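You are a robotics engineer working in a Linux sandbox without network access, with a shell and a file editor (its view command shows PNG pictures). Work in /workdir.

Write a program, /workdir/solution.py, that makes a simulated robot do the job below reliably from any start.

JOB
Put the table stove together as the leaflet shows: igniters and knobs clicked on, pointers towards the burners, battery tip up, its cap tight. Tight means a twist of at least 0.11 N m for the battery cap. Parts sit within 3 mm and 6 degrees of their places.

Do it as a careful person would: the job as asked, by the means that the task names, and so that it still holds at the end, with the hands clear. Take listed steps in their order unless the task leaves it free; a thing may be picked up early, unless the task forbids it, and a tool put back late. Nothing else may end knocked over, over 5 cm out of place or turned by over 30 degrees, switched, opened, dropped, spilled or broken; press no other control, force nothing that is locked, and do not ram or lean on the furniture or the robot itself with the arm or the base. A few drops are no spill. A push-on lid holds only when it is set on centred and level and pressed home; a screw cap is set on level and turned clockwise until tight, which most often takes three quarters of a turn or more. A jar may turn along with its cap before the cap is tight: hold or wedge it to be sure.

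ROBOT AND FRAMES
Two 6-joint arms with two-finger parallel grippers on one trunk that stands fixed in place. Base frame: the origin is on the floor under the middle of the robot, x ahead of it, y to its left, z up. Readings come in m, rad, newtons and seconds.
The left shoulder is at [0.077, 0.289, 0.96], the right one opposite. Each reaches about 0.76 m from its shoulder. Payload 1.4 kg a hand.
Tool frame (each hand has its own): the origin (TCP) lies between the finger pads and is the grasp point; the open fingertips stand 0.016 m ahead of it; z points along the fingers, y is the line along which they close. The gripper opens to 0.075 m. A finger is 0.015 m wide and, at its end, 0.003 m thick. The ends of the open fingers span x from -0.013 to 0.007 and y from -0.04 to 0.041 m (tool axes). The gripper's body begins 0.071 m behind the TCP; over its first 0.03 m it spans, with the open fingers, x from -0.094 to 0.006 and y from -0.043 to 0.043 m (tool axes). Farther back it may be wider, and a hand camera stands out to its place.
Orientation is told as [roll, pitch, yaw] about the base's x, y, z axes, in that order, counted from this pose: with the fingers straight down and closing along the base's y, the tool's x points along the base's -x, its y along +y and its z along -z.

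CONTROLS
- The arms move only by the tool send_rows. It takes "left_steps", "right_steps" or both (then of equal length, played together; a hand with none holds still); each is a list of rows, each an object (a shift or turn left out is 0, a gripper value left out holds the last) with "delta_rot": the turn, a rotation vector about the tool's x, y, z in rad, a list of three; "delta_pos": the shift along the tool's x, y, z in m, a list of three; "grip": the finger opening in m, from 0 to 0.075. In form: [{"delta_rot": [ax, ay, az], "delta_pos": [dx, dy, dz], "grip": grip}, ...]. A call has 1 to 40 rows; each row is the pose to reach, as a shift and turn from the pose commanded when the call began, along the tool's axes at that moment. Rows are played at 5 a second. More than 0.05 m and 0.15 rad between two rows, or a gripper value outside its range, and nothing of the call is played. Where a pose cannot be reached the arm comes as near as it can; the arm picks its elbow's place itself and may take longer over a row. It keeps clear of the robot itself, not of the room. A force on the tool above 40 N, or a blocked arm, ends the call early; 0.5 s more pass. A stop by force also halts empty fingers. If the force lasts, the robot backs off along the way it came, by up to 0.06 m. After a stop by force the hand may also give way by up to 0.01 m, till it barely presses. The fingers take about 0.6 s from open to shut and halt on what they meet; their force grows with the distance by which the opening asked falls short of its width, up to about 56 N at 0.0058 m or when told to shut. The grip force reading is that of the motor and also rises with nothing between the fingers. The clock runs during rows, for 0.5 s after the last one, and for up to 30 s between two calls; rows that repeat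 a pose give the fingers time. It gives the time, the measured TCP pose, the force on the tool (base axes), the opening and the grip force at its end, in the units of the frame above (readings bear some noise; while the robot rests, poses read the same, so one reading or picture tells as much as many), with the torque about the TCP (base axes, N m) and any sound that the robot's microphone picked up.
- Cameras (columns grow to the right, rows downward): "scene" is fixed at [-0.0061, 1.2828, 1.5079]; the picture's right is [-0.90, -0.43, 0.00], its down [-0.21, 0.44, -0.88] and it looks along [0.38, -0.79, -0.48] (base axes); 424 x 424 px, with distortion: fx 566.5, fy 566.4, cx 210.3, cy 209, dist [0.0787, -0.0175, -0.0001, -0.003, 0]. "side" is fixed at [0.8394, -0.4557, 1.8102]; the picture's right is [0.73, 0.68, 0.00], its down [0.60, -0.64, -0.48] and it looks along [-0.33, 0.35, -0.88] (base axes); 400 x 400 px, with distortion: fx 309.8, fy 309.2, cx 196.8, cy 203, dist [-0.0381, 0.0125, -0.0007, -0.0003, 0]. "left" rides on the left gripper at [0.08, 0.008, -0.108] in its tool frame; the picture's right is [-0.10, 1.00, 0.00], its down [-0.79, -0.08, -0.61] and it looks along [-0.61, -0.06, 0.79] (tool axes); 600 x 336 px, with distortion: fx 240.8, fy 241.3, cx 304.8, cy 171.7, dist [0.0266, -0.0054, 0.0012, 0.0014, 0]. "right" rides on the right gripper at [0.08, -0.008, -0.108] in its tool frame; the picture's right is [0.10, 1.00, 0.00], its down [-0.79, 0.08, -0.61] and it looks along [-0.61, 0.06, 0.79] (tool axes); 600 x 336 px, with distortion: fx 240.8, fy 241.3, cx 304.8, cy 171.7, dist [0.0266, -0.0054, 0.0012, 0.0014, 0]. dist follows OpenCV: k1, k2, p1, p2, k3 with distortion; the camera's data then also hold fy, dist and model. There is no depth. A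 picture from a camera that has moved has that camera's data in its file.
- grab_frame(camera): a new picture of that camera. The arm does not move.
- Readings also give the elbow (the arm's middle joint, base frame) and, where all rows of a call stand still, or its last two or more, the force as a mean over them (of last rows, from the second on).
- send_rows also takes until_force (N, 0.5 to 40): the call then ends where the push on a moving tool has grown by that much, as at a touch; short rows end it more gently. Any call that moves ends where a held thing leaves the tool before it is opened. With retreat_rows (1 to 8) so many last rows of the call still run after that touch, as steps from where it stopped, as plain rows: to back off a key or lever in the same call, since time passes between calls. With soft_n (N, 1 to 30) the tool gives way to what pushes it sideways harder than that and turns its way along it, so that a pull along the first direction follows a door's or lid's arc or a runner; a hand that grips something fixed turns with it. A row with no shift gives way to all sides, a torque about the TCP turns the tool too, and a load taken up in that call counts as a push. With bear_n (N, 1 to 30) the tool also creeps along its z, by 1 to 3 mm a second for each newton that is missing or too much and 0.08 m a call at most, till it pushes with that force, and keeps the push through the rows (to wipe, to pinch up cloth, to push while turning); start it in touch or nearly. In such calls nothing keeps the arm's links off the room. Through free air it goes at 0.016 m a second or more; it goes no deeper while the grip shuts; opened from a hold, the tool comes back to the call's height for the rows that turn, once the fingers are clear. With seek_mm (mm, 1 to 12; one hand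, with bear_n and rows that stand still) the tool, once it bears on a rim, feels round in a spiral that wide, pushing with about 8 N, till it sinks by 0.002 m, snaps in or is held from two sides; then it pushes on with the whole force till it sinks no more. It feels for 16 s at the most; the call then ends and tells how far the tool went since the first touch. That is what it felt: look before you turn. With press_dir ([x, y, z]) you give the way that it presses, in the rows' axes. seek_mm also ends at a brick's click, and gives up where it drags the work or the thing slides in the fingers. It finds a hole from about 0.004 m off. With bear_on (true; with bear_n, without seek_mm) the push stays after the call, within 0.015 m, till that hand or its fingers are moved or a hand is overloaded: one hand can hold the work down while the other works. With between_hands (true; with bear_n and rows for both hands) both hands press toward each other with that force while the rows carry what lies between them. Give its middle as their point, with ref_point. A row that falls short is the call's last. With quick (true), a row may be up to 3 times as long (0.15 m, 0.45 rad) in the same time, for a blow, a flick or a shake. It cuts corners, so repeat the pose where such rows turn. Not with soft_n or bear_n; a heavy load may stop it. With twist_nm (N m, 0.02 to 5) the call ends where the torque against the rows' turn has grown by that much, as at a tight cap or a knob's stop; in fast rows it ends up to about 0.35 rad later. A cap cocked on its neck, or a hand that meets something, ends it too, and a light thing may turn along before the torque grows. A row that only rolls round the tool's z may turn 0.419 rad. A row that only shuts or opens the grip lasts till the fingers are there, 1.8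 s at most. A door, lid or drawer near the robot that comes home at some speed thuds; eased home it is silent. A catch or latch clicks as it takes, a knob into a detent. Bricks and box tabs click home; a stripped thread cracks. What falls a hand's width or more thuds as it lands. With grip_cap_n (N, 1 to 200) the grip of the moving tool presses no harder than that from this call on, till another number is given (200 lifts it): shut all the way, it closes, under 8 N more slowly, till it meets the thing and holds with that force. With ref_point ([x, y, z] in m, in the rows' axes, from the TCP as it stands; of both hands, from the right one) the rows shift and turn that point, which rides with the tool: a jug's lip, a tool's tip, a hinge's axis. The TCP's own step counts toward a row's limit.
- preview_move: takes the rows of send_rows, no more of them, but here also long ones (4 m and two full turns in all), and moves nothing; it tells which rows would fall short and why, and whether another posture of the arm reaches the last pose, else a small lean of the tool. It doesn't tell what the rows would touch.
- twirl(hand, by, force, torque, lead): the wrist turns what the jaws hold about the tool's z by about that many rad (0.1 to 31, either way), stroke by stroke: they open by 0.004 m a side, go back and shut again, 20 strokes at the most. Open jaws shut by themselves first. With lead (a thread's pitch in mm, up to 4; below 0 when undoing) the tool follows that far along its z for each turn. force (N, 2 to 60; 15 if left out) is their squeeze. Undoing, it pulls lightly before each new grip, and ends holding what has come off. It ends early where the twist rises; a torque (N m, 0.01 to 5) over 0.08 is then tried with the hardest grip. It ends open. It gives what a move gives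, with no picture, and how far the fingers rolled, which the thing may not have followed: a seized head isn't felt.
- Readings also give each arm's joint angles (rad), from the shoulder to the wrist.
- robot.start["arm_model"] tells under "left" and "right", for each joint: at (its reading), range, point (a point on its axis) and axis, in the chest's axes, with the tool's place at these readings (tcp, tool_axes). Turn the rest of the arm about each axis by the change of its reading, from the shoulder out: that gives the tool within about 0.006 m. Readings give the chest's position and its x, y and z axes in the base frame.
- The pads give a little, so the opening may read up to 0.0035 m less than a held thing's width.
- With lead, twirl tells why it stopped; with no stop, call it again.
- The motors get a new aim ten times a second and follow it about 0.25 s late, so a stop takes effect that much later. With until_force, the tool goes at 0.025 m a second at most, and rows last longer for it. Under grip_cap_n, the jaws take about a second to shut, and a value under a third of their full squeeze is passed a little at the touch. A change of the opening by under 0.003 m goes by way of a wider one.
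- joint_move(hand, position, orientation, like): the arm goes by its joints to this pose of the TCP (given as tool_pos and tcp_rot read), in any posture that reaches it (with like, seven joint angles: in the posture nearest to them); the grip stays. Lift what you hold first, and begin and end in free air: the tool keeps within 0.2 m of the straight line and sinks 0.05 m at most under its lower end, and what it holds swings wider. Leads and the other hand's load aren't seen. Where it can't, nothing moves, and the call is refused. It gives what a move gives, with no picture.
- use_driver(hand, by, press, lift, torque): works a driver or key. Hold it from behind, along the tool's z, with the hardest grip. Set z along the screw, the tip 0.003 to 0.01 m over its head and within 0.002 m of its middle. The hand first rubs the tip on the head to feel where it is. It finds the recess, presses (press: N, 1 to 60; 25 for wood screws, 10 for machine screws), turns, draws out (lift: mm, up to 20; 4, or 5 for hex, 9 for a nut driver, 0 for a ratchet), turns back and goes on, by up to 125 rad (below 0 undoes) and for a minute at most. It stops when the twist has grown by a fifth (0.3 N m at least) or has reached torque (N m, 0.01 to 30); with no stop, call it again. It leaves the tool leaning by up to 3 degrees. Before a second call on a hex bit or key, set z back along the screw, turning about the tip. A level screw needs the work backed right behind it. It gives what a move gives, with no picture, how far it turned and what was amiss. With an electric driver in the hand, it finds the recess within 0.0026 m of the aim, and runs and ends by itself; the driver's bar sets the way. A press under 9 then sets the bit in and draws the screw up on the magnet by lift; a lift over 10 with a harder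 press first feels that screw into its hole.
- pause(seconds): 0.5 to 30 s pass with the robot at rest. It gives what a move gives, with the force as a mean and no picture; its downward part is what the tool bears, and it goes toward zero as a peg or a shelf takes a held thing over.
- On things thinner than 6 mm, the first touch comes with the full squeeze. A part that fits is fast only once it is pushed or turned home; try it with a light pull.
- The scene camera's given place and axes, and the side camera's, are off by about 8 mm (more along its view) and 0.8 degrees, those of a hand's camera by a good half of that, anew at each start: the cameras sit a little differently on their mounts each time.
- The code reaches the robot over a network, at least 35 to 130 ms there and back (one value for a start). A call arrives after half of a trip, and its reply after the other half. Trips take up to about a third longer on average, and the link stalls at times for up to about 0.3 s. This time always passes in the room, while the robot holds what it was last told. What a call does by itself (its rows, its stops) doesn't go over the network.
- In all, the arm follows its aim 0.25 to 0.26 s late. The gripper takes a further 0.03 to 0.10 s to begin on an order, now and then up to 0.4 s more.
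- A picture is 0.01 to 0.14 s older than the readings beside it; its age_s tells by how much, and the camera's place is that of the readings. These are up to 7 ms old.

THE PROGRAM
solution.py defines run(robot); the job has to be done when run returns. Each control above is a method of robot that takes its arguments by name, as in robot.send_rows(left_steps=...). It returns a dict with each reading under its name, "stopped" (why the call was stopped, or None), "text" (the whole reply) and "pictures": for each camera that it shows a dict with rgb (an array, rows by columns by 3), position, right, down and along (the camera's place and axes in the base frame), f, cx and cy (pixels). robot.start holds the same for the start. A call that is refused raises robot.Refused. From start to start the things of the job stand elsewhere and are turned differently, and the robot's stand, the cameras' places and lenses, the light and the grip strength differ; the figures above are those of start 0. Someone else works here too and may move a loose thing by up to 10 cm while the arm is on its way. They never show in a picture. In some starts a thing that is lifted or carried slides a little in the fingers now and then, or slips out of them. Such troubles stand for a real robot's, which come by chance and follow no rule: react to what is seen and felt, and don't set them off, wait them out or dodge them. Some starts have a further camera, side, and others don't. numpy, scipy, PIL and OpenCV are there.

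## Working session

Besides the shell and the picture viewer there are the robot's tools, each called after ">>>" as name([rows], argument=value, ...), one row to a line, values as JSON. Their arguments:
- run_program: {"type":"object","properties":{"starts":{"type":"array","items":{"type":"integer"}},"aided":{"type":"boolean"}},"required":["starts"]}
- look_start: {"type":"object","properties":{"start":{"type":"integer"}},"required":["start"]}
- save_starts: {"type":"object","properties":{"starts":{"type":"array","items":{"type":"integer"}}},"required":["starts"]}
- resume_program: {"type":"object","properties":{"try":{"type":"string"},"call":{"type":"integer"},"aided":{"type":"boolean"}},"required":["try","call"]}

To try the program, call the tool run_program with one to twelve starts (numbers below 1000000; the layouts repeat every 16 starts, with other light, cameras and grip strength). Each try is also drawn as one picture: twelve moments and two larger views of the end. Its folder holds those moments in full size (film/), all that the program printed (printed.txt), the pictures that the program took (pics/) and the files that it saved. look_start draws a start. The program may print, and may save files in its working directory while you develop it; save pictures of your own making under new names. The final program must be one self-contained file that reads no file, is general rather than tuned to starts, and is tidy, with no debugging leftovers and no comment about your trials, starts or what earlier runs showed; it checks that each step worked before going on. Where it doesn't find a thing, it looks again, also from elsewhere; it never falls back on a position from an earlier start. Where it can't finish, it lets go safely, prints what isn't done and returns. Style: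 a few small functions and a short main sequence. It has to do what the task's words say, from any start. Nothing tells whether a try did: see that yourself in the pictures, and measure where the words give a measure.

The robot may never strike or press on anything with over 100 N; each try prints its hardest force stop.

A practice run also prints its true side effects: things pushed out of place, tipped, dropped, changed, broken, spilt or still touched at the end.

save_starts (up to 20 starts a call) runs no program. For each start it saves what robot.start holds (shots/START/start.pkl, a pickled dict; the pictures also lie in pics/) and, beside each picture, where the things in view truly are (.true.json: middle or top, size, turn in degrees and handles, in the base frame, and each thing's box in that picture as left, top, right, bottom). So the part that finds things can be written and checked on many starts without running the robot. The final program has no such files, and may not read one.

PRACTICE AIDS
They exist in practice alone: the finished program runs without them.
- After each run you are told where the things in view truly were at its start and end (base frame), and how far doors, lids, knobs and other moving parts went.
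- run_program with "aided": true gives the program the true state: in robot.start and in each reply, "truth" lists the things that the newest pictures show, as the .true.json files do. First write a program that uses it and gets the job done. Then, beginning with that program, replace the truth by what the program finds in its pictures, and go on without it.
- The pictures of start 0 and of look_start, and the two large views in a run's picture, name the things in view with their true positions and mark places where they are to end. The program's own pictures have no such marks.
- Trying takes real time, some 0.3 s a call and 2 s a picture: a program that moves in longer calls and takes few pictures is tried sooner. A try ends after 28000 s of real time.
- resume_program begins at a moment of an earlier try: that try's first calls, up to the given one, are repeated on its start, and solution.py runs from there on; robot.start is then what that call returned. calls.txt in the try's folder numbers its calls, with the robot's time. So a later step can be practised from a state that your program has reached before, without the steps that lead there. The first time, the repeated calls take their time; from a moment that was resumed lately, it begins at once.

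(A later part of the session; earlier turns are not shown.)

View /workdir/v/b.png

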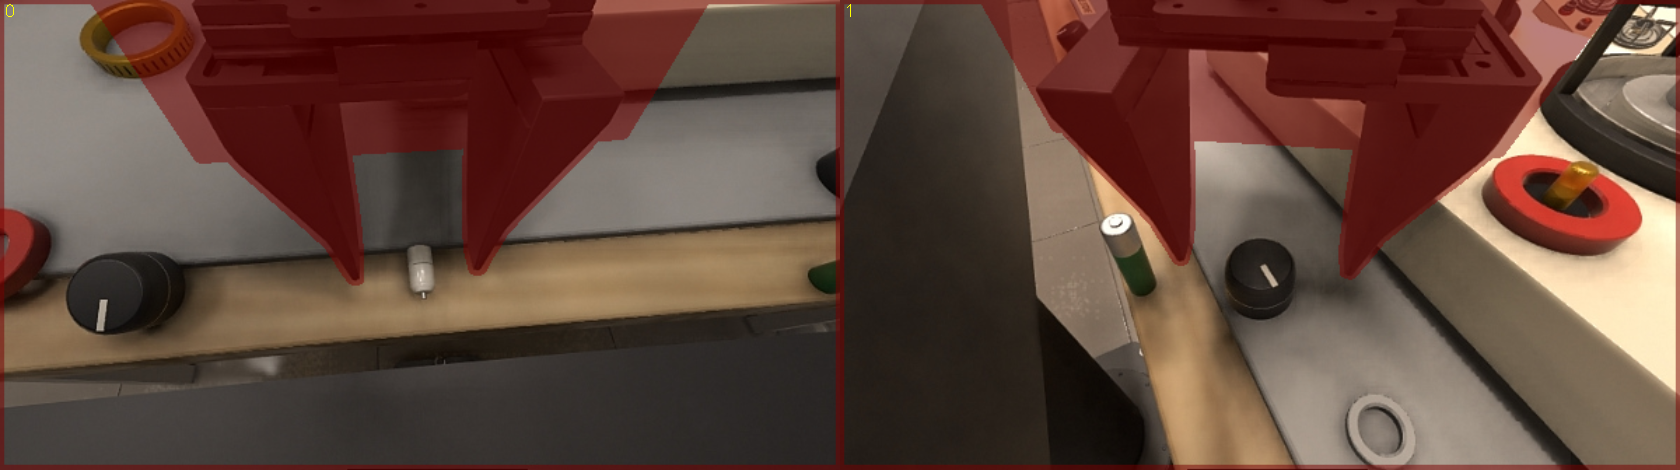

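```bash
cd /workdir; wc -l src/*.py; echo '{}' > dev/cfg.json; cat src/10_geometry.py src/20_shapes.py src/25_things.py
```

```text
   97 src/10_geometry.py
   86 src/20_shapes.py
   86 src/25_things.py
  205 src/30_vision.py
  264 src/35_finding.py
   64 src/40_hand.py
  257 src/50_arm.py
  115 src/60_scene.py
  114 src/70_plan.py
  391 src/80_work.py
   14 src/90_main.py
 1693 total
import contextlib
import functools
import itertools
from types import SimpleNamespace

import cv2
import numpy as np
from scipy.linalg import block_diag
from scipy.spatial.transform import Rotation

MM = 0.001
DEG = np.pi / 180
AHEAD, LEFT, UP = np.eye(3)
FINGERS_DOWN = np.diag([-1.0, 1.0, -1.0, 1.0])


# ---------------------------------------------------------------- poses (4 x 4 matrices)

def pose(at=(0, 0, 0), turn=(0, 0, 0)):
    T = np.eye(4)
    T[:3, :3] = cv2.Rodrigues(np.array(turn, float))[0] if np.ndim(turn) == 1 else turn
    T[:3, 3] = at
    return T


def turns(axis, angles):
    """One pose for each angle about the axis."""
    T = np.tile(np.eye(4), (*np.shape(angles), 1, 1))
    T[..., :3, :3] = Rotation.from_rotvec(np.multiply.outer(angles, axis)).as_matrix()
    return T


def rotvec(T):
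    return Rotation.from_matrix(T[..., :3, :3]).as_rotvec()


def inverse(T):
    return np.linalg.inv(T)


def carry(T, points):
    return np.asarray(points, float) @ np.swapaxes(T[..., :3, :3], -1, -2) + (
        T[:3, 3] if T.ndim == 2 else T[..., None, :3, 3])


def nudged(T, step, pivot):
    """T after a shift (step[:3]) and a turn (step[3:]) about the pivot."""
    return pose(pivot + step[:3], step[3:]) @ pose(-pivot) @ T


def step_between(A, B, pivot):
    """The step that nudges A to B."""
    change = B @ inverse(A)
    return np.r_[carry(change, pivot) - pivot, rotvec(change)]


def lever(arm):
    """Turns a step about some point into the same step about that point plus arm."""
    M = np.eye(6)
    M[:3, 3:] = np.cross(np.eye(3), arm).T
    return M


def both_axes(T):
    return np.kron(np.eye(2), T[:3, :3])


def spread(shift_mm, turn_deg):
    """The covariance of a step."""
    return np.diag(np.r_[np.ones(3) * shift_mm * MM, np.ones(3) * turn_deg * DEG] ** 2)


def lattice(*spans):
    """Points over a box; each span gives its two ends in mm, and a count."""
    return np.stack(np.meshgrid(*(np.linspace(*span) for span in spans)), -1).reshape(-1, 3) * MM


def norm(v):
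    return np.linalg.norm(v, axis=-1)


def unit(v):
    return v / np.maximum(norm(v), 1e-12)[..., None]


def wrapped(angle, period=2 * np.pi):
    return (angle + period / 2) % period - period / 2


def tilt_of(T):
    return np.arccos(np.clip(T[2, 2], -1, 1))


def yaw_of(T):
    return np.arctan2(T[1, 0] - T[0, 1], T[0, 0] + T[1, 1])


# ---------------------------------------------------------------- shapes

class Shape:
    """A rigid thing made of discs (inner and outer radius, bottom, top[, x, y]) and bars (two corners), in mm.

    Of a smooth or dark thing only the outline shows. Edges below `lowest` are not looked for. Its outer `skin` hides nothing.
    """

    def __init__(self, discs=(), bars=(), dark=False, smooth=False, lowest=-1000, skin=0.3):
        self.discs = np.array([(*disc, 0, 0)[:6] for disc in discs], float).reshape(-1, 6) * MM
        self.bars = np.sort(np.array(bars, float).reshape(-1, 2, 3), axis=1) * MM
        self.dark, self.smooth, self.skin = dark, smooth or dark, skin * MM
        edges = np.concatenate([*self.rims(), *self.bar_edges()])
        self.box = np.percentile(edges[:, 0], (0, 100), axis=0)
        self.radius, self.top = norm(edges[:, 0, :2]).max(), self.box[1, 2]
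        edges = edges[(edges[:, 0, 2] >= lowest * MM) & (self.distance(edges[:, 0]) > -0.2 * MM)]
        self.points, self.steps, self.faces = edges[:, 0], edges[:, 1], edges[:, 2:]
        self.walls = np.array([(x, y, r, z0 + (z1 - z0) * (k + 0.5) / n, (z1 - z0) / n, side)
                               for _, r, z0, z1, x, y in self.discs for n in [int((z1 - z0) / (2 * MM))]
                               for k in range(n) for side in (-1, 1)]).reshape(-1, 6)

    def rims(self):
        """Points on the discs' edges, each with its step along the edge and the normals of its two faces."""
        for inner, outer, bottom, top, x, y in self.discs:
            for (r, out), (z, up) in itertools.product(((outer, 1), (inner, -1)), ((bottom, -1), (top, 1))):
                if r > 0:
                    n = int(np.clip(r / MM * 3, 16, 84))
                    radial = turns(UP, (np.arange(n) + 0.5) * 2 * np.pi / n)[:, :3, 0]
                    yield np.stack([[x, y, z] + r * radial, np.cross(UP, radial) * 2 * np.pi * r / n,
                                    out * radial, up * UP + 0 * radial], 1)

    def bar_edges(self):
        for corners, i, a, b in itertools.product(self.bars, range(3), (0, 1), (0, 1)):
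            j, k = (i + 1) % 3, (i + 2) % 3
            n = int(np.interp((corners[1, i] - corners[0, i]) / MM, (2, 14, 40, 200), (1, 9, 10, 50)))
            edge = np.zeros((n, 4, 3))
            edge[:, 1, i] = (corners[1, i] - corners[0, i]) / n
            edge[:, 0, i] = corners[0, i] + (np.arange(n) + 0.5) * edge[:, 1, i]
            edge[:, 0, j], edge[:, 0, k] = corners[a, j], corners[b, k]
            edge[:, 2, j], edge[:, 3, k] = 2 * a - 1, 2 * b - 1
            yield edge

    def edges(self, eye):
        """The edge points that face the eye, with their steps along the edge and their outward directions."""
        facing = np.einsum("nfi,ni->nf", self.faces, eye - self.points) > 0
        shown = facing.sum(1) == 1 if self.smooth else facing.any(1)
        x, y, r, z, height, side = self.walls.T
        angle = np.arctan2(eye[1] - y, eye[0] - x)
        angle += side * np.arccos(np.minimum(r / (np.hypot(eye[0] - x, eye[1] - y) + 1e-9), 1))
        radial = np.c_[np.cos(angle), np.sin(angle), 0 * angle]
        edges = np.stack([np.vstack([self.points[shown], np.c_[x, y, z] + r[:, None] * radial]),
                          np.vstack([self.steps[shown], np.outer(height, UP)]),
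                          np.vstack([self.faces[shown].sum(1), radial])])
        return edges[:, ~self.hides(2 * edges[0] - eye, eye)] if self.smooth else edges

    def hides(self, points, eye):
        """Whether the shape stands between each point and the eye."""
        ray, skin = (eye - points + 1e-9)[:, None], self.skin
        inner, outer, bottom, top = self.discs.T[:4]
        a, b = ((z - points[:, 2:]) / ray[..., 2] for z in (bottom + skin, top - skin))
        enter, leave = np.maximum(np.minimum(a, b), 0), np.minimum(np.maximum(a, b), 1)
        offset, flat = points[:, None, :2] - self.discs[:, 4:], ray[..., :2]
        nearest = np.clip(-(offset * flat).sum(-1) / (flat ** 2).sum(-1), enter, leave)
        near, first, last = (norm(offset + t[..., None] * flat) for t in (nearest, enter, leave))
        hidden = ((enter < leave) & (near < outer - skin) & (np.maximum(first, last) > inner + skin)).any(1)
        a, b = (self.bars[:, 0] + skin - points[:, None]) / ray, (self.bars[:, 1] - skin - points[:, None]) / ray
        enter, leave = np.minimum(a, b).max(-1), np.maximum(a, b).min(-1)
        return hidden | (np.maximum(enter, 0) < np.minimum(leave, 1)).any(1)

    def distance(self, points):
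        """From each point to the shape; below zero inside it."""
        def outside(gaps):
            return norm(np.maximum(gaps, 0)) + np.minimum(gaps.max(-1), 0)

        inner, outer, bottom, top = self.discs.T[:4]
        r, z = norm(points[:, None, :2] - self.discs[:, 4:]), points[:, 2:]
        gaps = np.stack([np.maximum(r - outer, np.where(inner > 0, inner - r, -1)), np.maximum(bottom - z, z - top)], -1)
        bar_gaps = np.maximum(self.bars[:, 0] - points[:, None], points[:, None] - self.bars[:, 1])
        return np.hstack([outside(gaps), outside(bar_gaps)]).min(1)


def placed(shape, T=np.eye(4)):
    """A thing: a shape at a pose."""
    return SimpleNamespace(shape=shape, pose=T)


# ---------------------------------------------------------------- the stove and its parts (in mm)

# The stove's frame: the middle of its top plate, x from the knobs to the burners, the large burner at +y.
MAT_Z, PLATE_Z = 0.75, 0.805
LEVELS = MAT_Z - 0.003, PLATE_Z
SEAT_X, KNOB_X, SIDE_Y, SEAT_TOP = 31.4, -77.3, 95.9, 11.4
STOVE = Shape(
    [disc for y, r, pin in ((SIDE_Y, 44.25, 37), (-SIDE_Y, 37.25, 30)) for disc in (
        (14.5, r, 0, SEAT_TOP, SEAT_X, y), (0, 2.1, SEAT_TOP, 20, SEAT_X - pin, y),
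        (0, 11.6, 0, 2, KNOB_X, y), (0, 4, 2, 19.3, KNOB_X, y))] + [(8, 11.3, 0, 13.2, KNOB_X, 0)],
    [((-109.8, -190, -55), (109.8, 190, 0))], lowest=-1)
# In the mat's frame: the table and two bins at its back, and the leaflet that leans back between them.
MAT = Shape(bars=[((-180, -520, -40), (180, 520, 0))], skin=4)
TABLE = Shape(bars=[((-250, -800, -60), (500, 800, -10)), ((205, 420, -10), (400, 700, 85)), ((205, -700, -10), (400, -420, 85))], skin=6)
BOARD, BOARD_POSE = Shape(bars=[((0, -212, 0), (30, 212, 300))], skin=4), pose([0.208, 0, -0.01], LEFT * 27.5 * DEG)


class Kind:
    """A sort of part.

    paint: rings (colour, inner and outer radius, height) by which it is known; the first one is searched for.
    seats: where parts of this sort belong on the stove; sink: how far they go down from the first touch;
    drop: how much of that they fall, as the fingers can't follow.
    width and tip: what the fingers span, and how high over the part's foot their tips stay.
    offsets: other holds, from its axis and that height; folds: in how many turns it looks the same (0: in all).
    """

    def __init__(self, name, shape, paint, seats, sink, width, tip, offsets=((0, 0, 0),), folds=0, yaw=0, drop=0, clicks=False):
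        self.name, self.shape, self.paint, self.folds, self.clicks = name, shape, paint, folds, clicks
        self.seats = [pose(np.array(seat) * MM, UP * yaw * DEG) for seat in seats]
        self.sink, self.drop, self.width, self.tip = np.array([sink, drop, width, tip]) * MM
        self.offsets, self.slender = np.array(offsets) * MM, shape.top > 3 * shape.radius


def spill_ring(size, r, y):
    rim = r * 8 / 7 + 32.85
    return Kind(size + " spill ring", Shape([(rim - 1.3, rim, 0, 12.5), (r + 16, rim - 0.5, 0, 0.6)]),
                [("grey", r + 18, rim - 4, 12.5)], [(SEAT_X, y, 0)], SEAT_TOP, 4.5, 4, [(0, rim - 1.5, 0), (0, 1.5 - rim, 0)])


def burner_base(size, r, y):
    return Kind(size + " burner base", Shape([(8, r, 10, 18.6), (8, r - 6.8, 18, 22), (8, 14, 0, 10.5)]),
                [("dark", 0, 6, 22), ("grey", 10, r - 8, 22)], [(SEAT_X, y, 2.5)], 9, 2 * r, 11.5)


def flame_ring(size, r, y):
    return Kind(size + " flame ring", Shape([(r - 5.1, r, 0, 11.6)]),
                [("brass", r - 4.5, r - 0.5, 11.6)], [(SEAT_X, y, 21)], 3.5, 2 * r, 3)


def burner_cap(size, r, y):
    return Kind(size + " burner cap", Shape([(0, r + 0.8, 4.8, 10.5), (0, r - 7, 0, 9), (0, r * 0.64, 6, 13.5)], dark=True, lowest=4),
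                [("dark", 0, r - 1, 13.5)], [(SEAT_X, y, 27)], 5.5, 2 * r + 2, 3.5)


def pan_support(size, r, y):
    ring, tip = r * 8 / 7 + 40.35, r - 3.5
    bars = [bar for R in turns(UP, np.arange(4) * np.pi / 2)[:, :3, :3] for bar in (
        (R @ [ring - 5.9, -2.6, 4], R @ [ring - 0.5, 2.6, 55]), (R @ [tip, -2.8, 47], R @ [ring - 5, 2.8, 55]))]
    return Kind(size + " pan support", Shape([(ring - 6.25, ring, 0, 10)], bars, dark=True),
                [("dark", ring - 5.5, ring - 1, 10)], [(SEAT_X, y, 0)], 12.5, 6.5, 44,
                [(tip + 15, 0, 0), (-tip - 15, 0, 0), (8 - ring, 0, 0)], folds=4, yaw=45)


def for_both_burners(make):
    return make("large", 29, SIDE_Y), make("small", 22, -SIDE_Y)


IGNITER = Kind("igniter", Shape([(0, 6, 0, 19.3), (0, 4.2, 19, 22), (0, 0.9, 20, 25)], smooth=True), [("white", 2, 4, 22), ("white", 6, 6, 14), ("grey", 6, 6, 11)],
               [(SEAT_X - 37, SIDE_Y, SEAT_TOP), (SEAT_X - 30, -SIDE_Y, SEAT_TOP)], 8.6, 12, 8,
               [(0, 0, 0), (0, 0, 5)], clicks=True)
COLLAR = Kind("knob collar", Shape([(12.2, 22, 0, 8.2)]), [("red", 13.5, 20.5, 8.2)],
              [(KNOB_X, SIDE_Y, 0), (KNOB_X, -SIDE_Y, 0)], 2, 44, 2)
KNOB = Kind("knob", Shape([(0, 17, 0, 15), (0, 15.7, 14, 22)], dark=True), [("dark", 0, 14, 22), ("dark", 17, 17, 12)],
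            [(KNOB_X, SIDE_Y, 9), (KNOB_X, -SIDE_Y, 9)], 10.5, 34, 6, folds=1, clicks=True)
KNOB_IN_DETAIL = Shape([(0, 17.1, 0, 9.8), (0, 17, 9, 18), (0, 15, 17, 22)], [((2, -1.55, 20), (15.4, 1.55, 22.8))])
BATTERY = Kind("battery", Shape([(0, 7, 0, 35), (0, 7, 35, 49)]),
               [("green", 7, 7, 20), ("green", 7, 7, 5), ("green", 7, 7, 10), ("grey", 7, 7, 40), ("grey", 7, 7, 44)],
               [(KNOB_X, 0, -33)], 46, 14, 37, drop=12)
BATTERY_CAP = Kind("battery cap", Shape([(0, 16.5, 0, 21.4), (0, 9.9, 20, 27.3)]), [("orange", 0, 8, 27.3), ("dark", 16.5, 16.5, 14)],
                   [(KNOB_X, 0, 6)], 8, 33, 7)
THREAD, PITCH = 6 * MM, 2 * MM
LEAFLET = (*for_both_burners(spill_ring), IGNITER, *for_both_burners(burner_base), *for_both_burners(flame_ring),
           *for_both_burners(burner_cap), *for_both_burners(pan_support), COLLAR, KNOB, BATTERY, BATTERY_CAP)
```

```bash
cd /workdir; cat src/30_vision.py src/35_finding.py
```

```text
# ---------------------------------------------------------------- fitting shapes to pictures

def camera_pose(picture):
    axes = np.array([picture["right"], picture["down"], picture["along"]]).T
    return pose(picture["position"], Rotation.from_matrix(axes).as_matrix())


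def gradients(image, blur=0.8):
    x = np.arange(-3, 4)
    bell = np.exp(-0.5 * (x / blur) ** 2)
    slope, bell = x * bell / (x * x * bell).sum(), bell / bell.sum()
    return cv2.sepFilter2D(image, cv2.CV_32F, slope, bell), cv2.sepFilter2D(image, cv2.CV_32F, bell, slope)


def edge_field(gx, gy, soft=4.0):
    """The edges' directions as cosine and sine of twice their angle, near unit length for a clear edge."""
    power = (gx * gx + gy * gy).sum(-1) + soft ** 2
    return (gx * gx - gy * gy).sum(-1) / power, 2 * (gx * gy).sum(-1) / power


class View:
    """A picture, the pose of its camera, the colour of grey in it, and the pixels that the hand leaves free."""

    def __init__(self, picture, camera, grey=None):
        self.lens, self.rgb, self.camera, self.grey = picture, picture["rgb"], camera, grey
        self.free = np.zeros(self.rgb.shape[:2], np.uint8)
        self.free[4:-3, 3:-3] = 1
        self.colours = None

    @property
    def eye(self):
        return self.camera[:3, 3]

    def pixel(self, points):
        lens, local = self.lens, (points - self.eye) @ self.camera[:3, :3]
        depth = np.maximum(local[..., 2], 0.005)
        x, y = local[..., 0] / depth, local[..., 1] / depth
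        k1, k2, p1, p2 = lens["dist"][:4]
        r2 = np.minimum(x * x + y * y, 3)
        bulge = 1 + k1 * r2 + k2 * r2 * r2
        return np.stack([lens["f"] * (x * bulge + 2 * p1 * x * y + p2 * (r2 + 2 * x * x)) + lens["cx"],
                         lens["fy"] * (y * bulge + p1 * (r2 + 2 * y * y) + 2 * p2 * x * y) + lens["cy"]], -1)

    def at(self, image, pixels):
        u, v = (pixels[..., 0] + 0.5).astype(int), (pixels[..., 1] + 0.5).astype(int)
        return image[np.clip(v, 0, image.shape[0] - 1), np.clip(u, 0, image.shape[1] - 1)]

    def shows(self, points):
        return (self.at(self.free, self.pixel(points)) > 0) & ((points - self.eye) @ self.camera[:3, 2] > 0.02)

    @functools.lru_cache(6)
    def slopes(self):
        return gradients(self.rgb)

    @functools.lru_cache(6)
    def fields(self):
        """The directions of all edges, and those from dark to light."""
        gx, gy = (g.sum(-1) for g in self.slopes())
        length = np.sqrt(gx * gx + gy * gy + 20 ** 2)
        return cv2.GaussianBlur(np.dstack([*edge_field(*self.slopes()), gx / length, gy / length]) * self.free[..., None], (0, 0), 1.2)

    def edges_near(self, pixels, normals, dark, reach):
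        """Offsets and weights of the three clearest edges along each normal."""
        offsets = np.arange(-reach, reach + 0.01, 0.5)
        grid = (pixels[:, None] + offsets[:, None] * normals[:, None]).astype(np.float32)
        gx, gy = (cv2.remap(g, grid, None, cv2.INTER_CUBIC, borderMode=cv2.BORDER_REPLICATE) for g in self.slopes())
        nx, ny = normals.T[..., None, None].astype(np.float32)
        across, along = gx * nx + gy * ny, norm(gy * nx - gx * ny)
        across = np.where(dark[:, None], across.sum(-1) / 3 ** 0.5, norm(across))
        before, here, after = across[:, :-2], across[:, 1:-1], across[:, 2:]
        peaks = np.where((here >= before) & (here > after), np.maximum(here - 1.3 * along[:, 1:-1], 0), 0)
        places = offsets[1:-1] + 0.25 * (before - after) / np.minimum(before - 2 * here + after, -1e-6)
        best = np.argsort(-peaks, 1)[:, :3]
        peaks = np.take_along_axis(peaks, best, 1)
        return np.take_along_axis(places, best, 1), peaks ** 2 / (peaks ** 2 + 9) * np.sqrt(peaks / (peaks[:, :1] + 1e-6))

    def rough_match(self, pixels, normals, dark):
        """How well each set of pixels lies on edges that run across the normals."""
        nx, ny = normals.T
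        wanted = np.c_[~dark * (nx * nx - ny * ny), ~dark * 2 * nx * ny, dark * nx, dark * ny]
        return np.einsum("snk,nk->s", self.at(self.fields(), pixels), wanted.astype(np.float32))


def edges_in(view, things, others=(), motion=np.eye(4)):
    """The edge points of the things that the view shows, once they have moved by `motion`."""
    moved = [(thing.shape, motion @ thing.pose) for thing in things]
    found = []
    for shape, T in moved:
        points, steps, outward = shape.edges(carry(inverse(T), view.eye))
        found.append(np.c_[carry(T, points), steps @ T[:3, :3].T, outward @ T[:3, :3].T, np.full(len(points), shape.dark)])
    found = np.vstack(found)
    found = found[view.shows(found[:, :3])]
    for shape, T in moved + [(thing.shape, thing.pose) for thing in others]:
        back = inverse(T)
        found = found[~shape.hides(carry(back, found[:, :3]), carry(back, view.eye))]
    back = inverse(motion)
    return SimpleNamespace(points=carry(back, found[:, :3]), steps=found[:, 3:6] @ back[:3, :3].T,
                           outward=found[:, 6:9] @ back[:3, :3].T, dark=found[:, 9] > 0)


def projected(view, edges, step, pivot):
    """Pixels, normals and lengths of the edge points after the step, and how a further step moves the pixels."""
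    motion = nudged(np.eye(4), step, pivot)
    points = carry(motion, edges.points)
    shifts = np.stack([0 * points, 0.01 * edges.steps @ motion[:3, :3].T, 1e-5 * edges.outward @ motion[:3, :3].T,
                       *(1e-5 * axis + 0 * points for axis in np.eye(3))])
    pixels = view.pixel(points + shifts)
    along, outward, by_shift = pixels[1] - pixels[0], pixels[2] - pixels[0], (pixels[3:] - pixels[0]).transpose(1, 2, 0) / 1e-5
    normals = unit(along[:, ::-1] * [-1, 1])
    normals *= np.where((normals * outward).sum(1) < 0, -1, 1)[:, None]
    by_turn = np.cross((points - pivot - step[:3])[:, None], by_shift)
    return pixels[0], normals, 100 * norm(along), np.concatenate([by_shift, by_turn], -1)


def refine(view, edges, pivot, cov, step, scales):
    """Draws the edge points to the picture's edges; cov holds the step near zero.

    Blur lets outlines look a little fatter or thinner, so a seventh unknown moves all of them outwards.
    """
    prior, step = np.linalg.inv(block_diag(cov + 1e-12 * np.eye(6), 0.35 ** 2)), np.r_[step, 0]
    for scale in scales:
        pixels, normals, lengths, moves = projected(view, edges, step[:6], pivot)
        slopes = np.c_[np.einsum("nk,nki->ni", normals, moves), np.ones(len(pixels))]
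        offsets, weights = view.edges_near(pixels + step[6] * normals, normals, edges.dark, max(2.5 * scale, 2.5))
        trust, change = np.minimum(lengths / 3, 1)[:, None] / max(scale, 2) ** 2, np.zeros(7)
        for _ in range(4):
            pull = weights * np.exp(-0.5 * ((offsets - (slopes @ change)[:, None]) / scale) ** 2)
            pull *= trust / (pull.sum(1, keepdims=True) + 0.15)
            information = (slopes.T * pull.sum(1)) @ slopes + prior
            change = np.linalg.solve(information, slopes.T @ (pull * offsets).sum(1) - prior @ step)
        step = step + change
    met = (weights * np.exp(-0.5 * ((offsets - (slopes @ change)[:, None]) / 0.7) ** 2)).max(1)
    return SimpleNamespace(step=step[:6], cov=np.linalg.inv(information)[:6, :6], support=met @ lengths / lengths.sum(),
                           length=lengths.sum(), surprise=np.sqrt(step @ prior @ step))


def rough_steps(view, edges, pivot, start, cov, count):
    """The most promising among many steps drawn from cov round the start."""
    some = slice(None, None, 1 + len(edges.points) // 150)
    pixels, normals, _, moves = (a[some] for a in projected(view, edges, start, pivot))
    steps = np.random.default_rng(0).multivariate_normal(np.zeros(6), cov, 300 * count, method="eigh")
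    shifts = (steps @ moves.reshape(-1, 6).T).astype(np.float32).reshape(len(steps), -1, 2)
    scores = view.rough_match(pixels.astype(np.float32) + shifts, normals, edges.dark[some])
    return start + steps[np.argsort(-scores)[:count]]


def fit(view, things, pivot, cov, others=(), tries=4, start=np.zeros(6), search=None):
    """The step about the pivot that lays the things on the picture's edges, and the share of them that is met."""
    nothing = SimpleNamespace(step=np.zeros(6), cov=cov, support=0.0, length=0.0, surprise=0.0)
    edges = edges_in(view, things, others, nudged(np.eye(4), start, pivot))
    if len(edges.points) < 12:
        return nothing
    starts = [start, *(rough_steps(view, edges, pivot, start, cov if search is None else search, tries) if tries else ())]
    best = max((refine(view, edges, pivot, cov, step, (2.5, 1.5, 1.0)) for step in starts),
               key=lambda found: found.support - 0.004 * found.surprise ** 2)
    edges = edges_in(view, things, others, nudged(np.eye(4), best.step, pivot))
    return refine(view, edges, pivot, cov, best.step, (1.5, 1.0, 0.7, 0.5)) if len(edges.points) >= 12 else nothing


class Plane:
    """A view laid flat on a level plane over the table. Its weights fade with distance, and are zero where it is hidden."""
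    CELL = 2 * MM
    X, Y = np.arange(0.1, 0.9, CELL), np.arange(-0.8, 0.8, CELL)

    def __init__(self, view, height, stove=None):
        rows, columns = abs(self.X - view.eye[0]) < 0.42, abs(self.Y - view.eye[1]) < 0.42
        x, y, self.cells = self.X[rows], self.Y[columns], np.ix_(rows, columns)
        self.points = np.dstack([*np.meshgrid(x, y, indexing="ij"), np.full((len(x), len(y)), height)]).astype(np.float32)
        self.pixels, free = view.pixel(self.points).astype(np.float32), view.free.copy()
        if stove and height < PLATE_Z:
            outline = view.pixel(carry(stove.pose, lattice((-110, 110, 6), (-190, 190, 9), ((height - PLATE_Z) / MM, 0, 2))))
            cv2.fillConvexPoly(free, cv2.convexHull(outline.astype(np.int32)), 0)
        self.free = np.float32(view.shows(self.points) * view.at(free, self.pixels))
        self.weights = self.free * np.float32(np.exp(-(norm(self.points - view.eye) / 0.3) ** 2) * 2.7)
        self.rgb = self.laid(view.rgb)
        self.field = [f * self.free for f in edge_field(*gradients(self.rgb))]

    def laid(self, image):
        return cv2.remap(image, self.pixels, None, cv2.INTER_LINEAR, borderMode=cv2.BORDER_REPLICATE)

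    def grid(self, radius):
        reach = int(radius / self.CELL) + 3
        return np.mgrid[-reach:reach + 1, -reach:reach + 1].astype(np.float32) * self.CELL

    def circles(self, radius):
        """For each place, how much of a circle round it runs along edges."""
        down, across = self.grid(radius)
        ring = np.exp(-0.5 * ((np.hypot(down, across) - radius) / (1.5 * MM)) ** 2)
        twice = 2 * np.arctan2(down, across)
        votes = sum(cv2.filter2D(f, -1, ring * g(twice)) for f, g in zip(self.field, (np.cos, np.sin)))
        return votes / ring.sum()

    def mean(self, image, inner, outer):
        """For each place, the image's mean over a ring round it."""
        radius = np.hypot(*self.grid(outer))
        ring = ((radius >= inner) & (radius <= outer)).astype(np.float32)
        return cv2.filter2D(image * self.free, -1, ring / ring.sum())

    def peaks(self, score, count, apart):
        size = int(apart / self.CELL) | 1
        rows, columns = np.nonzero(score >= cv2.dilate(score, np.ones((size, size))).clip(1e-3))
        best = np.argsort(-score[rows, columns])[:count]
        return [(score[i, j], self.points[i, j].astype(float)) for i, j in zip(rows[best], columns[best])]


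# ---------------------------------------------------------------- finding parts

def ramp(x, zero, one):
    return np.clip((x - zero) / (one - zero), 0, 1)


def mat_colour(view, stove):
    """The colour of the grey mat, as the plate's cream shows it."""
    points = carry(stove.pose, lattice((-100, 100, 12), (-180, 180, 20), (0, 0, 1)))
    return np.percentile(view.at(view.rgb, view.pixel(points[view.shows(points)])), 65, axis=0) / [1.62, 1.56, 1.41]


def colours_of(view):
    """How much each pixel is of each colour, from 0 to 255."""
    if view.colours is None:
        r, g, b = np.moveaxis(view.rgb / view.grey.astype(np.float32), -1, 0)
        light = (r + g + b) / 3
        red, yellow = (r - g) / (light + 0.05), (g - b) / (light + 0.05)
        plain = ramp(np.hypot(red, yellow), 0.26, 0.14)
        spot = (view.rgb + np.float32(1)) / (cv2.medianBlur(view.rgb, 55) + np.float32(1))
        whitish = ramp(light, 0.55, 0.85) * ramp(np.hypot(red, yellow), 0.32, 0.18)
        white = whitish * ramp(spot[..., 2], 1.05, 1.25)
        shares = {
            "dark": ramp(light, 0.75, 0.45) * ramp(np.hypot(red, yellow), 0.45, 0.25),
            "grey": ramp(light, 0.35, 0.55) * plain,
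            "white": white,
            "white on cream": np.maximum(white, whitish * ramp(spot[..., 2] / spot[..., 0], 1.03, 1.09)),
            "wood": ramp(red + yellow, 0.15, 0.3),
            "red": ramp(red, 0.3, 0.55) * ramp(yellow, 0.28, 0.15),
            "orange": ramp(red, 0.45, 0.65) * ramp(yellow, 0.15, 0.28),
            "brass": ramp(yellow, 0.33, 0.48) * ramp(red, 0.6, 0.45) * ramp(red, -0.05, 0.05),
            "green": ramp(yellow - red, 0.1, 0.3) * ramp(red, -0.08, -0.25)}
        view.colours = {colour: np.uint8(255 * share) for colour, share in shares.items()}
    return view.colours


def paint_in(view, colour, height):
    return colours_of(view)["white on cream" if colour == "white" and height > PLATE_Z - 0.01 else colour]


class Part:
    """A part, its pose, and the doubt about that as the covariance of a step about its middle.

    Shadows spoil colours, so a part that was seen before is granted at least the likeness `familiar`.
    """

    def __init__(self, kind, T, cov, shape=None, familiar=0):
        self.kind, self.shape, self.pose, self.cov = kind, shape or kind.shape, T, cov
        self.familiar, self.home, self.troubles = familiar, False, 0

    @property
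    def middle(self):
        return carry(self.pose, UP * self.shape.top / 2)

    @property
    def lying(self):
        return tilt_of(self.pose) > 50 * DEG

    def shown(self, view, others):
        """The share of the part that the view shows."""
        points = carry(self.pose, self.shape.points[::5])
        return visible(view, points, others).mean()

    def painted(self, view, T, others):
        """How well the colours agree with the part at this pose."""
        shares, ring = [], turns(UP, np.arange(24) * np.pi / 12)[:, :3, 0]
        for colour, inner, outer, z in self.kind.paint:
            points = carry(T, (ring * np.resize(np.linspace(inner, outer, 5), 24)[:, None] + UP * z) * MM)
            points = points[visible(view, points, [placed(self.shape, T), *others])]
            if len(points):
                shares.append(view.at(paint_in(view, colour, T[2, 3]), view.pixel(points)).mean() / 255)
        return np.mean(shares) if shares else 0.0

    def has_ends(self, view, T):
        """How clearly the colour changes at the ends of a lying part, which tells it from a stretch of some long edge."""
        axis = carry(T, np.outer([-0.35, -0.2, 0.2, 0.35, 0.5, 0.65, 1.15, 1.3], UP * self.shape.top))
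        below, foot, head, above = np.log1p(view.at(view.rgb, view.pixel(axis)).reshape(4, 2, 3).mean(1))
        return ramp(abs(below - foot).max() + abs(head - above).max(), 0.15, 0.45)

    def has_pin(self, view, T):
        """How clearly a speck shows at the tip, as the igniter's metal pin does."""
        tip, size = carry(T, UP * 0.0235), view.lens["f"] * MM / norm(view.eye - T[:3, 3])
        patch = cv2.getRectSubPix(view.rgb, (41, 41), tuple(view.pixel(tip).clip(0, view.rgb.shape[1::-1])))
        light = cv2.GaussianBlur(np.log1p(patch.mean(-1, dtype=np.float32)), (0, 0), 0.4 * size)
        dip = cv2.morphologyEx(light, cv2.MORPH_BLACKHAT, cv2.getStructuringElement(cv2.MORPH_ELLIPSE, (int(4.5 * size) | 1,) * 2))
        near = view.pixel(tip + lattice(*[(-1.5, 1.5, 3)] * 3)) - view.pixel(tip) + 20
        return ramp(view.at(dip - cv2.GaussianBlur(dip, (0, 0), 3 * size), near).max(), 0.02, 0.12)

    def doubtful(self, things):
        """A mark against a part that is sunk in the stove or the furniture, or that may be a piece of the leaflet's print."""
        points = carry(self.pose, self.shape.points[::7])
        gaps = {thing.shape: thing.shape.distance(carry(inverse(thing.pose), points)).min() for thing in things if not isinstance(thing, Part)}
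        return 0.2 * ramp(min(gaps.values()), -0.006, -0.012) + 0.12 * (gaps.get(BOARD, 1) < 0.015)

    def match(self, view, others, slack, tries=2):
        """Fits the part to a view whose own place is in doubt by `slack`; the score tells how well that went."""
        found = fit(view, [self], self.middle, self.cov + slack, others, tries)
        T = nudged(self.pose, found.step, self.middle)
        likeness = ramp(self.painted(view, T, others), 0.05, 0.6) * (self.has_ends(view, T) if self.lying else 1)
        found.score = found.support * max(likeness, self.familiar)
        if self.kind is IGNITER:
            found.score *= 0.5 + 0.6 * self.has_pin(view, T)
        return found

    def take_in(self, found, slack):
        prior = self.cov + slack
        gain = self.cov @ np.linalg.inv(prior)
        self.pose = nudged(self.pose, gain @ found.step, self.middle)
        self.cov = self.cov - gain @ (prior - found.cov) @ gain.T


def in_sight(eye, points, things):
    """Whether none of the things stands between the eye and each point."""
    clear = np.ones(len(points), bool)
    for thing in things:
        back = inverse(thing.pose)
        clear &= ~thing.shape.hides(carry(back, points), carry(back, eye))
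    return clear


def visible(view, points, things):
    return view.shows(points) & in_sight(view.eye, points, things)


def stove_guesses(view):
    """Poses of the stove that put its two burner seats on circles in the picture."""
    plane, apart = Plane(view, PLATE_Z + SEAT_TOP * MM), 2 * SIDE_Y * MM
    large, small = (plane.peaks(plane.circles(r), 7, 0.04) for r in STOVE.discs[[0, 4], 1])
    pairs = sorted(((s + t, a, b) for s, a in large for t, b in small if abs(norm(a - b) - apart) < 0.035), key=lambda pair: -pair[0])
    return [pose(view.eye + ((a + b) / 2 - view.eye) * apart / norm(a - b), UP * np.arctan2(b[0] - a[0], a[1] - b[1]))
            @ pose(np.array([-SEAT_X, 0, -SEAT_TOP]) * MM) for _, a, b in pairs[:4]]


def stove_sighting(view):
    """The stove's pose as it appears in the view, or None."""
    for seen in stove_guesses(view):
        for needed in (0.15, 0.25, 0.6):
            pivot = carry(seen, [SEAT_X * MM, 0, 0])
            found = fit(view, [placed(STOVE, seen)], pivot, spread([3, 3, 5], [3, 3.5, 1.2]), tries=12)
            seen = nudged(seen, found.step, pivot)
            if found.support < needed:
                break
        else:
            return seen
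    return None


def mat_under(stove, views):
    """The mat, laid round the stove so that the table's wood begins at its edges."""
    maps = np.zeros((len(Plane.X), len(Plane.Y), 2), np.float32)
    for view in views:
        plane = Plane(view, MAT_Z, stove)
        maps[plane.cells] += np.dstack([plane.laid(colours_of(view)["wood"]) / 255 * plane.weights, plane.weights])

    def best_shift(T, axis):
        half, other = MAT.bars[0, 1, [axis, 1 - axis]] / MM
        spans = ((-half - 110, half + 110, int(half) + 111), (-other, other, 120))
        cells = (carry(T, lattice(*spans[::1 - 2 * axis], (0, 0, 1)))[:, 1::-1] - [Plane.Y[0], Plane.X[0]]) / Plane.CELL
        shape = (spans[1 - axis][2], spans[axis][2], 2)
        wood, weight = cv2.remap(maps, np.float32(cells).reshape(shape), None, cv2.INTER_LINEAR).sum(axis).T
        rise = np.convolve(wood / (weight + 1), [1, 1, 1, 1, 0, -1, -1, -1, -1], "same")
        scores = rise[int(half):] - rise[:-int(half)]
        return scores.max(), (np.argmax(scores) - 55) * 2 * MM

    options = []
    for yaw in np.arange(-8, 8.1, 0.2) * DEG:
        T = pose([*stove.pose[:2, 3], MAT_Z], UP * yaw) @ pose(-0.02 * AHEAD)
        (along, x), (across, y) = best_shift(T, 0), best_shift(T, 1)
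        options.append((2 * along + across, T @ pose([x, y, 0])))
    return placed(MAT, max(options, key=lambda option: option[0])[1])


def likely_places(view, kinds, level, possible):
    """For each kind, where the view looks like such a part standing at about that level, and how much."""
    plane, places = Plane(view, level + 0.012), {}
    for kind in kinds:
        colour, inner, outer, z = kind.paint[0]
        inner, outer, around = (0, 5, 15) if kind.slender else (inner, outer, outer + 5)
        share = plane.laid(paint_in(view, colour, level)) / np.float32(255)
        score = plane.mean(share, inner * MM, outer * MM)
        if colour != "grey":
            score -= plane.mean(share, around * MM, (around + 5) * MM) * (2 if kind.slender else 1)
        if not kind.slender:
            score *= ramp(plane.circles(kind.shape.discs[0, 1]), -0.05, 0.6)
        height = level + z * MM
        peaks = [(value, view.eye + (place - view.eye) * (height - view.eye[2]) / (place[2] - view.eye[2]))
                 for value, place in plane.peaks(score, 20 * len(kind.seats), 0.02) if value > 0.1]
        places[kind] = [(value, place) for value, place in peaks if possible(kind, place)][:5 * len(kind.seats)]
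    return places


def guesses_at(place, kind, view):
    """The ways in which a part of this kind may stand, lean over the mat's edge or lie, with its paint at the place."""
    ray, z = (place - view.eye) / (place - view.eye)[2], kind.paint[0][3] * MM
    leans = [(0, 0)] + [(0.3, way) for way in np.arange(4) * np.pi / 2 if kind.folds != 4]
    if kind.slender:
        leans = [(0, 0)] + [(lean, way) for lean, ways in ((np.pi / 2, 12), (0.8, 6)) for way in np.arange(ways) * 2 * np.pi / ways]
    for (lean, way), yaw in itertools.product(leans, (0, 30, 60) if kind.folds == 4 else (0,)):
        turn, lying = pose(turn=UP * way) @ pose(turn=LEFT * lean) @ pose(turn=UP * (yaw * DEG - way)), lean > 1
        cov = spread([2.5, 2.5, 1], [8, 8, 12 if kind.slender else 1] if lean else [3, 3, 10 if kind.folds == 4 else 1])
        cov[:3, :3] += np.outer(ray, ray) * (5 * MM) ** 2
        cov[:3, :3] += np.outer(turn[:3, 2], turn[:3, 2]) * (lying * 5 * MM) ** 2
        paint_at = place + ray * (kind.shape.radius - z if lying else 0)
        yield Part(kind, pose(paint_at) @ turn @ pose(-UP * (0.42 * kind.shape.top if lying else z)), cov)


def best_pose(guesses, views, others, slack):
    """The guess that the views, in their order, bear out best, improved by them."""
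    for part in guesses:
        part.scores, part.score = [], 0
    for view, kept in zip(views, (5, 3, 2, 1, 1)):
        for part in guesses:
            found = part.match(view, others, slack, 1 if len(guesses) > 5 else 2)
            part.scores.append(found.score - 0.004 * found.surprise ** 2)
            if found.score > 0.25:
                part.take_in(found, slack)
            counted = sorted(part.scores)[len(part.scores) // 4:]
            part.score = sum(counted) / max(len(counted) + 0.3, 1.7) - 0.04 * (tilt_of(part.pose) > 8 * DEG)
            part.score -= part.doubtful(others)
        guesses = sorted(guesses, key=lambda part: -part.score)[:kept]
    return guesses[0]


def overlap(part, place, radius=0):
    local = carry(inverse(part.pose), place)
    return norm(local - UP * local[2].clip(0, part.shape.top)) < max(part.shape.radius + 0.003, radius, 0.012)


def candidates(kind, views, places, things, slack, tried):
    """Parts of this kind at the places on which the views agree most, other than those in `tried`, to which they are added."""
    def open_to(view, place):
        return norm(view.eye - place) < 0.52 and visible(view, place[None], things)[0]

    known = [thing for thing in things if isinstance(thing, Part) and (not thing.home or thing.kind.paint[0][0] == kind.paint[0][0])]
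    votes = [(value, place, view) for view, found in zip(views, places) for value, place in found[kind]
             if open_to(view, place) and not any(overlap(part, place) for part in known)]
    ranked, parts = [], []
    for value, place, view in votes:
        showing = [other for other in views if open_to(other, place)]
        agreeing = sum(max([v for v, p, by in votes if by is other and norm(p - place) < 0.018], default=0) for other in showing)
        ranked.append((agreeing / (len(showing) + 1) + 0.3 * value - 0.3 * norm(view.eye - place), place, view, showing))
    for _, place, view, showing in sorted(ranked, key=lambda entry: -entry[0]):
        if len(parts) < 3 * len(kind.seats) and all(norm(place - other) > max(kind.shape.radius / 2, 0.018) for other in tried):
            tried.append(place)
            guesses = list(guesses_at(place, kind, view))
            shares = {other: guesses[0].shown(other, things) for other in showing}
            showing = [other for other in showing if other is view or shares[other] > 0.6]
            showing.sort(key=lambda other: norm(other.eye - place) - 0.1 * (other is view) - shares[other])
            parts.append(best_pose(guesses, showing, things, slack))
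    return [part for part in parts if not any(overlap(other, part.middle) for other in known)]


def find_parts(kinds, views, things, possible, level=LEVELS[0]):
    """The most convincing parts that fit side by side at possible places; `kinds` names each kind as often as it is wanted."""
    places, tried = [likely_places(view, set(kinds), level, possible) for view in views], {kind: [] for kind in kinds}
    wanted, parts, chosen = list(kinds), [], []
    for needed in (0.5, 0.35, 0.2):
        for kind in dict.fromkeys(wanted):
            parts += candidates(kind, views, places, things + chosen, spread(2, 0.5), tried[kind])
        for part in sorted(parts, key=lambda part: -part.score):
            if part.score > needed and part.kind in wanted and not any(overlap(other, part.middle, part.shape.radius) for other in chosen):
                chosen.append(part)
                wanted.remove(part.kind)
    return chosen
```

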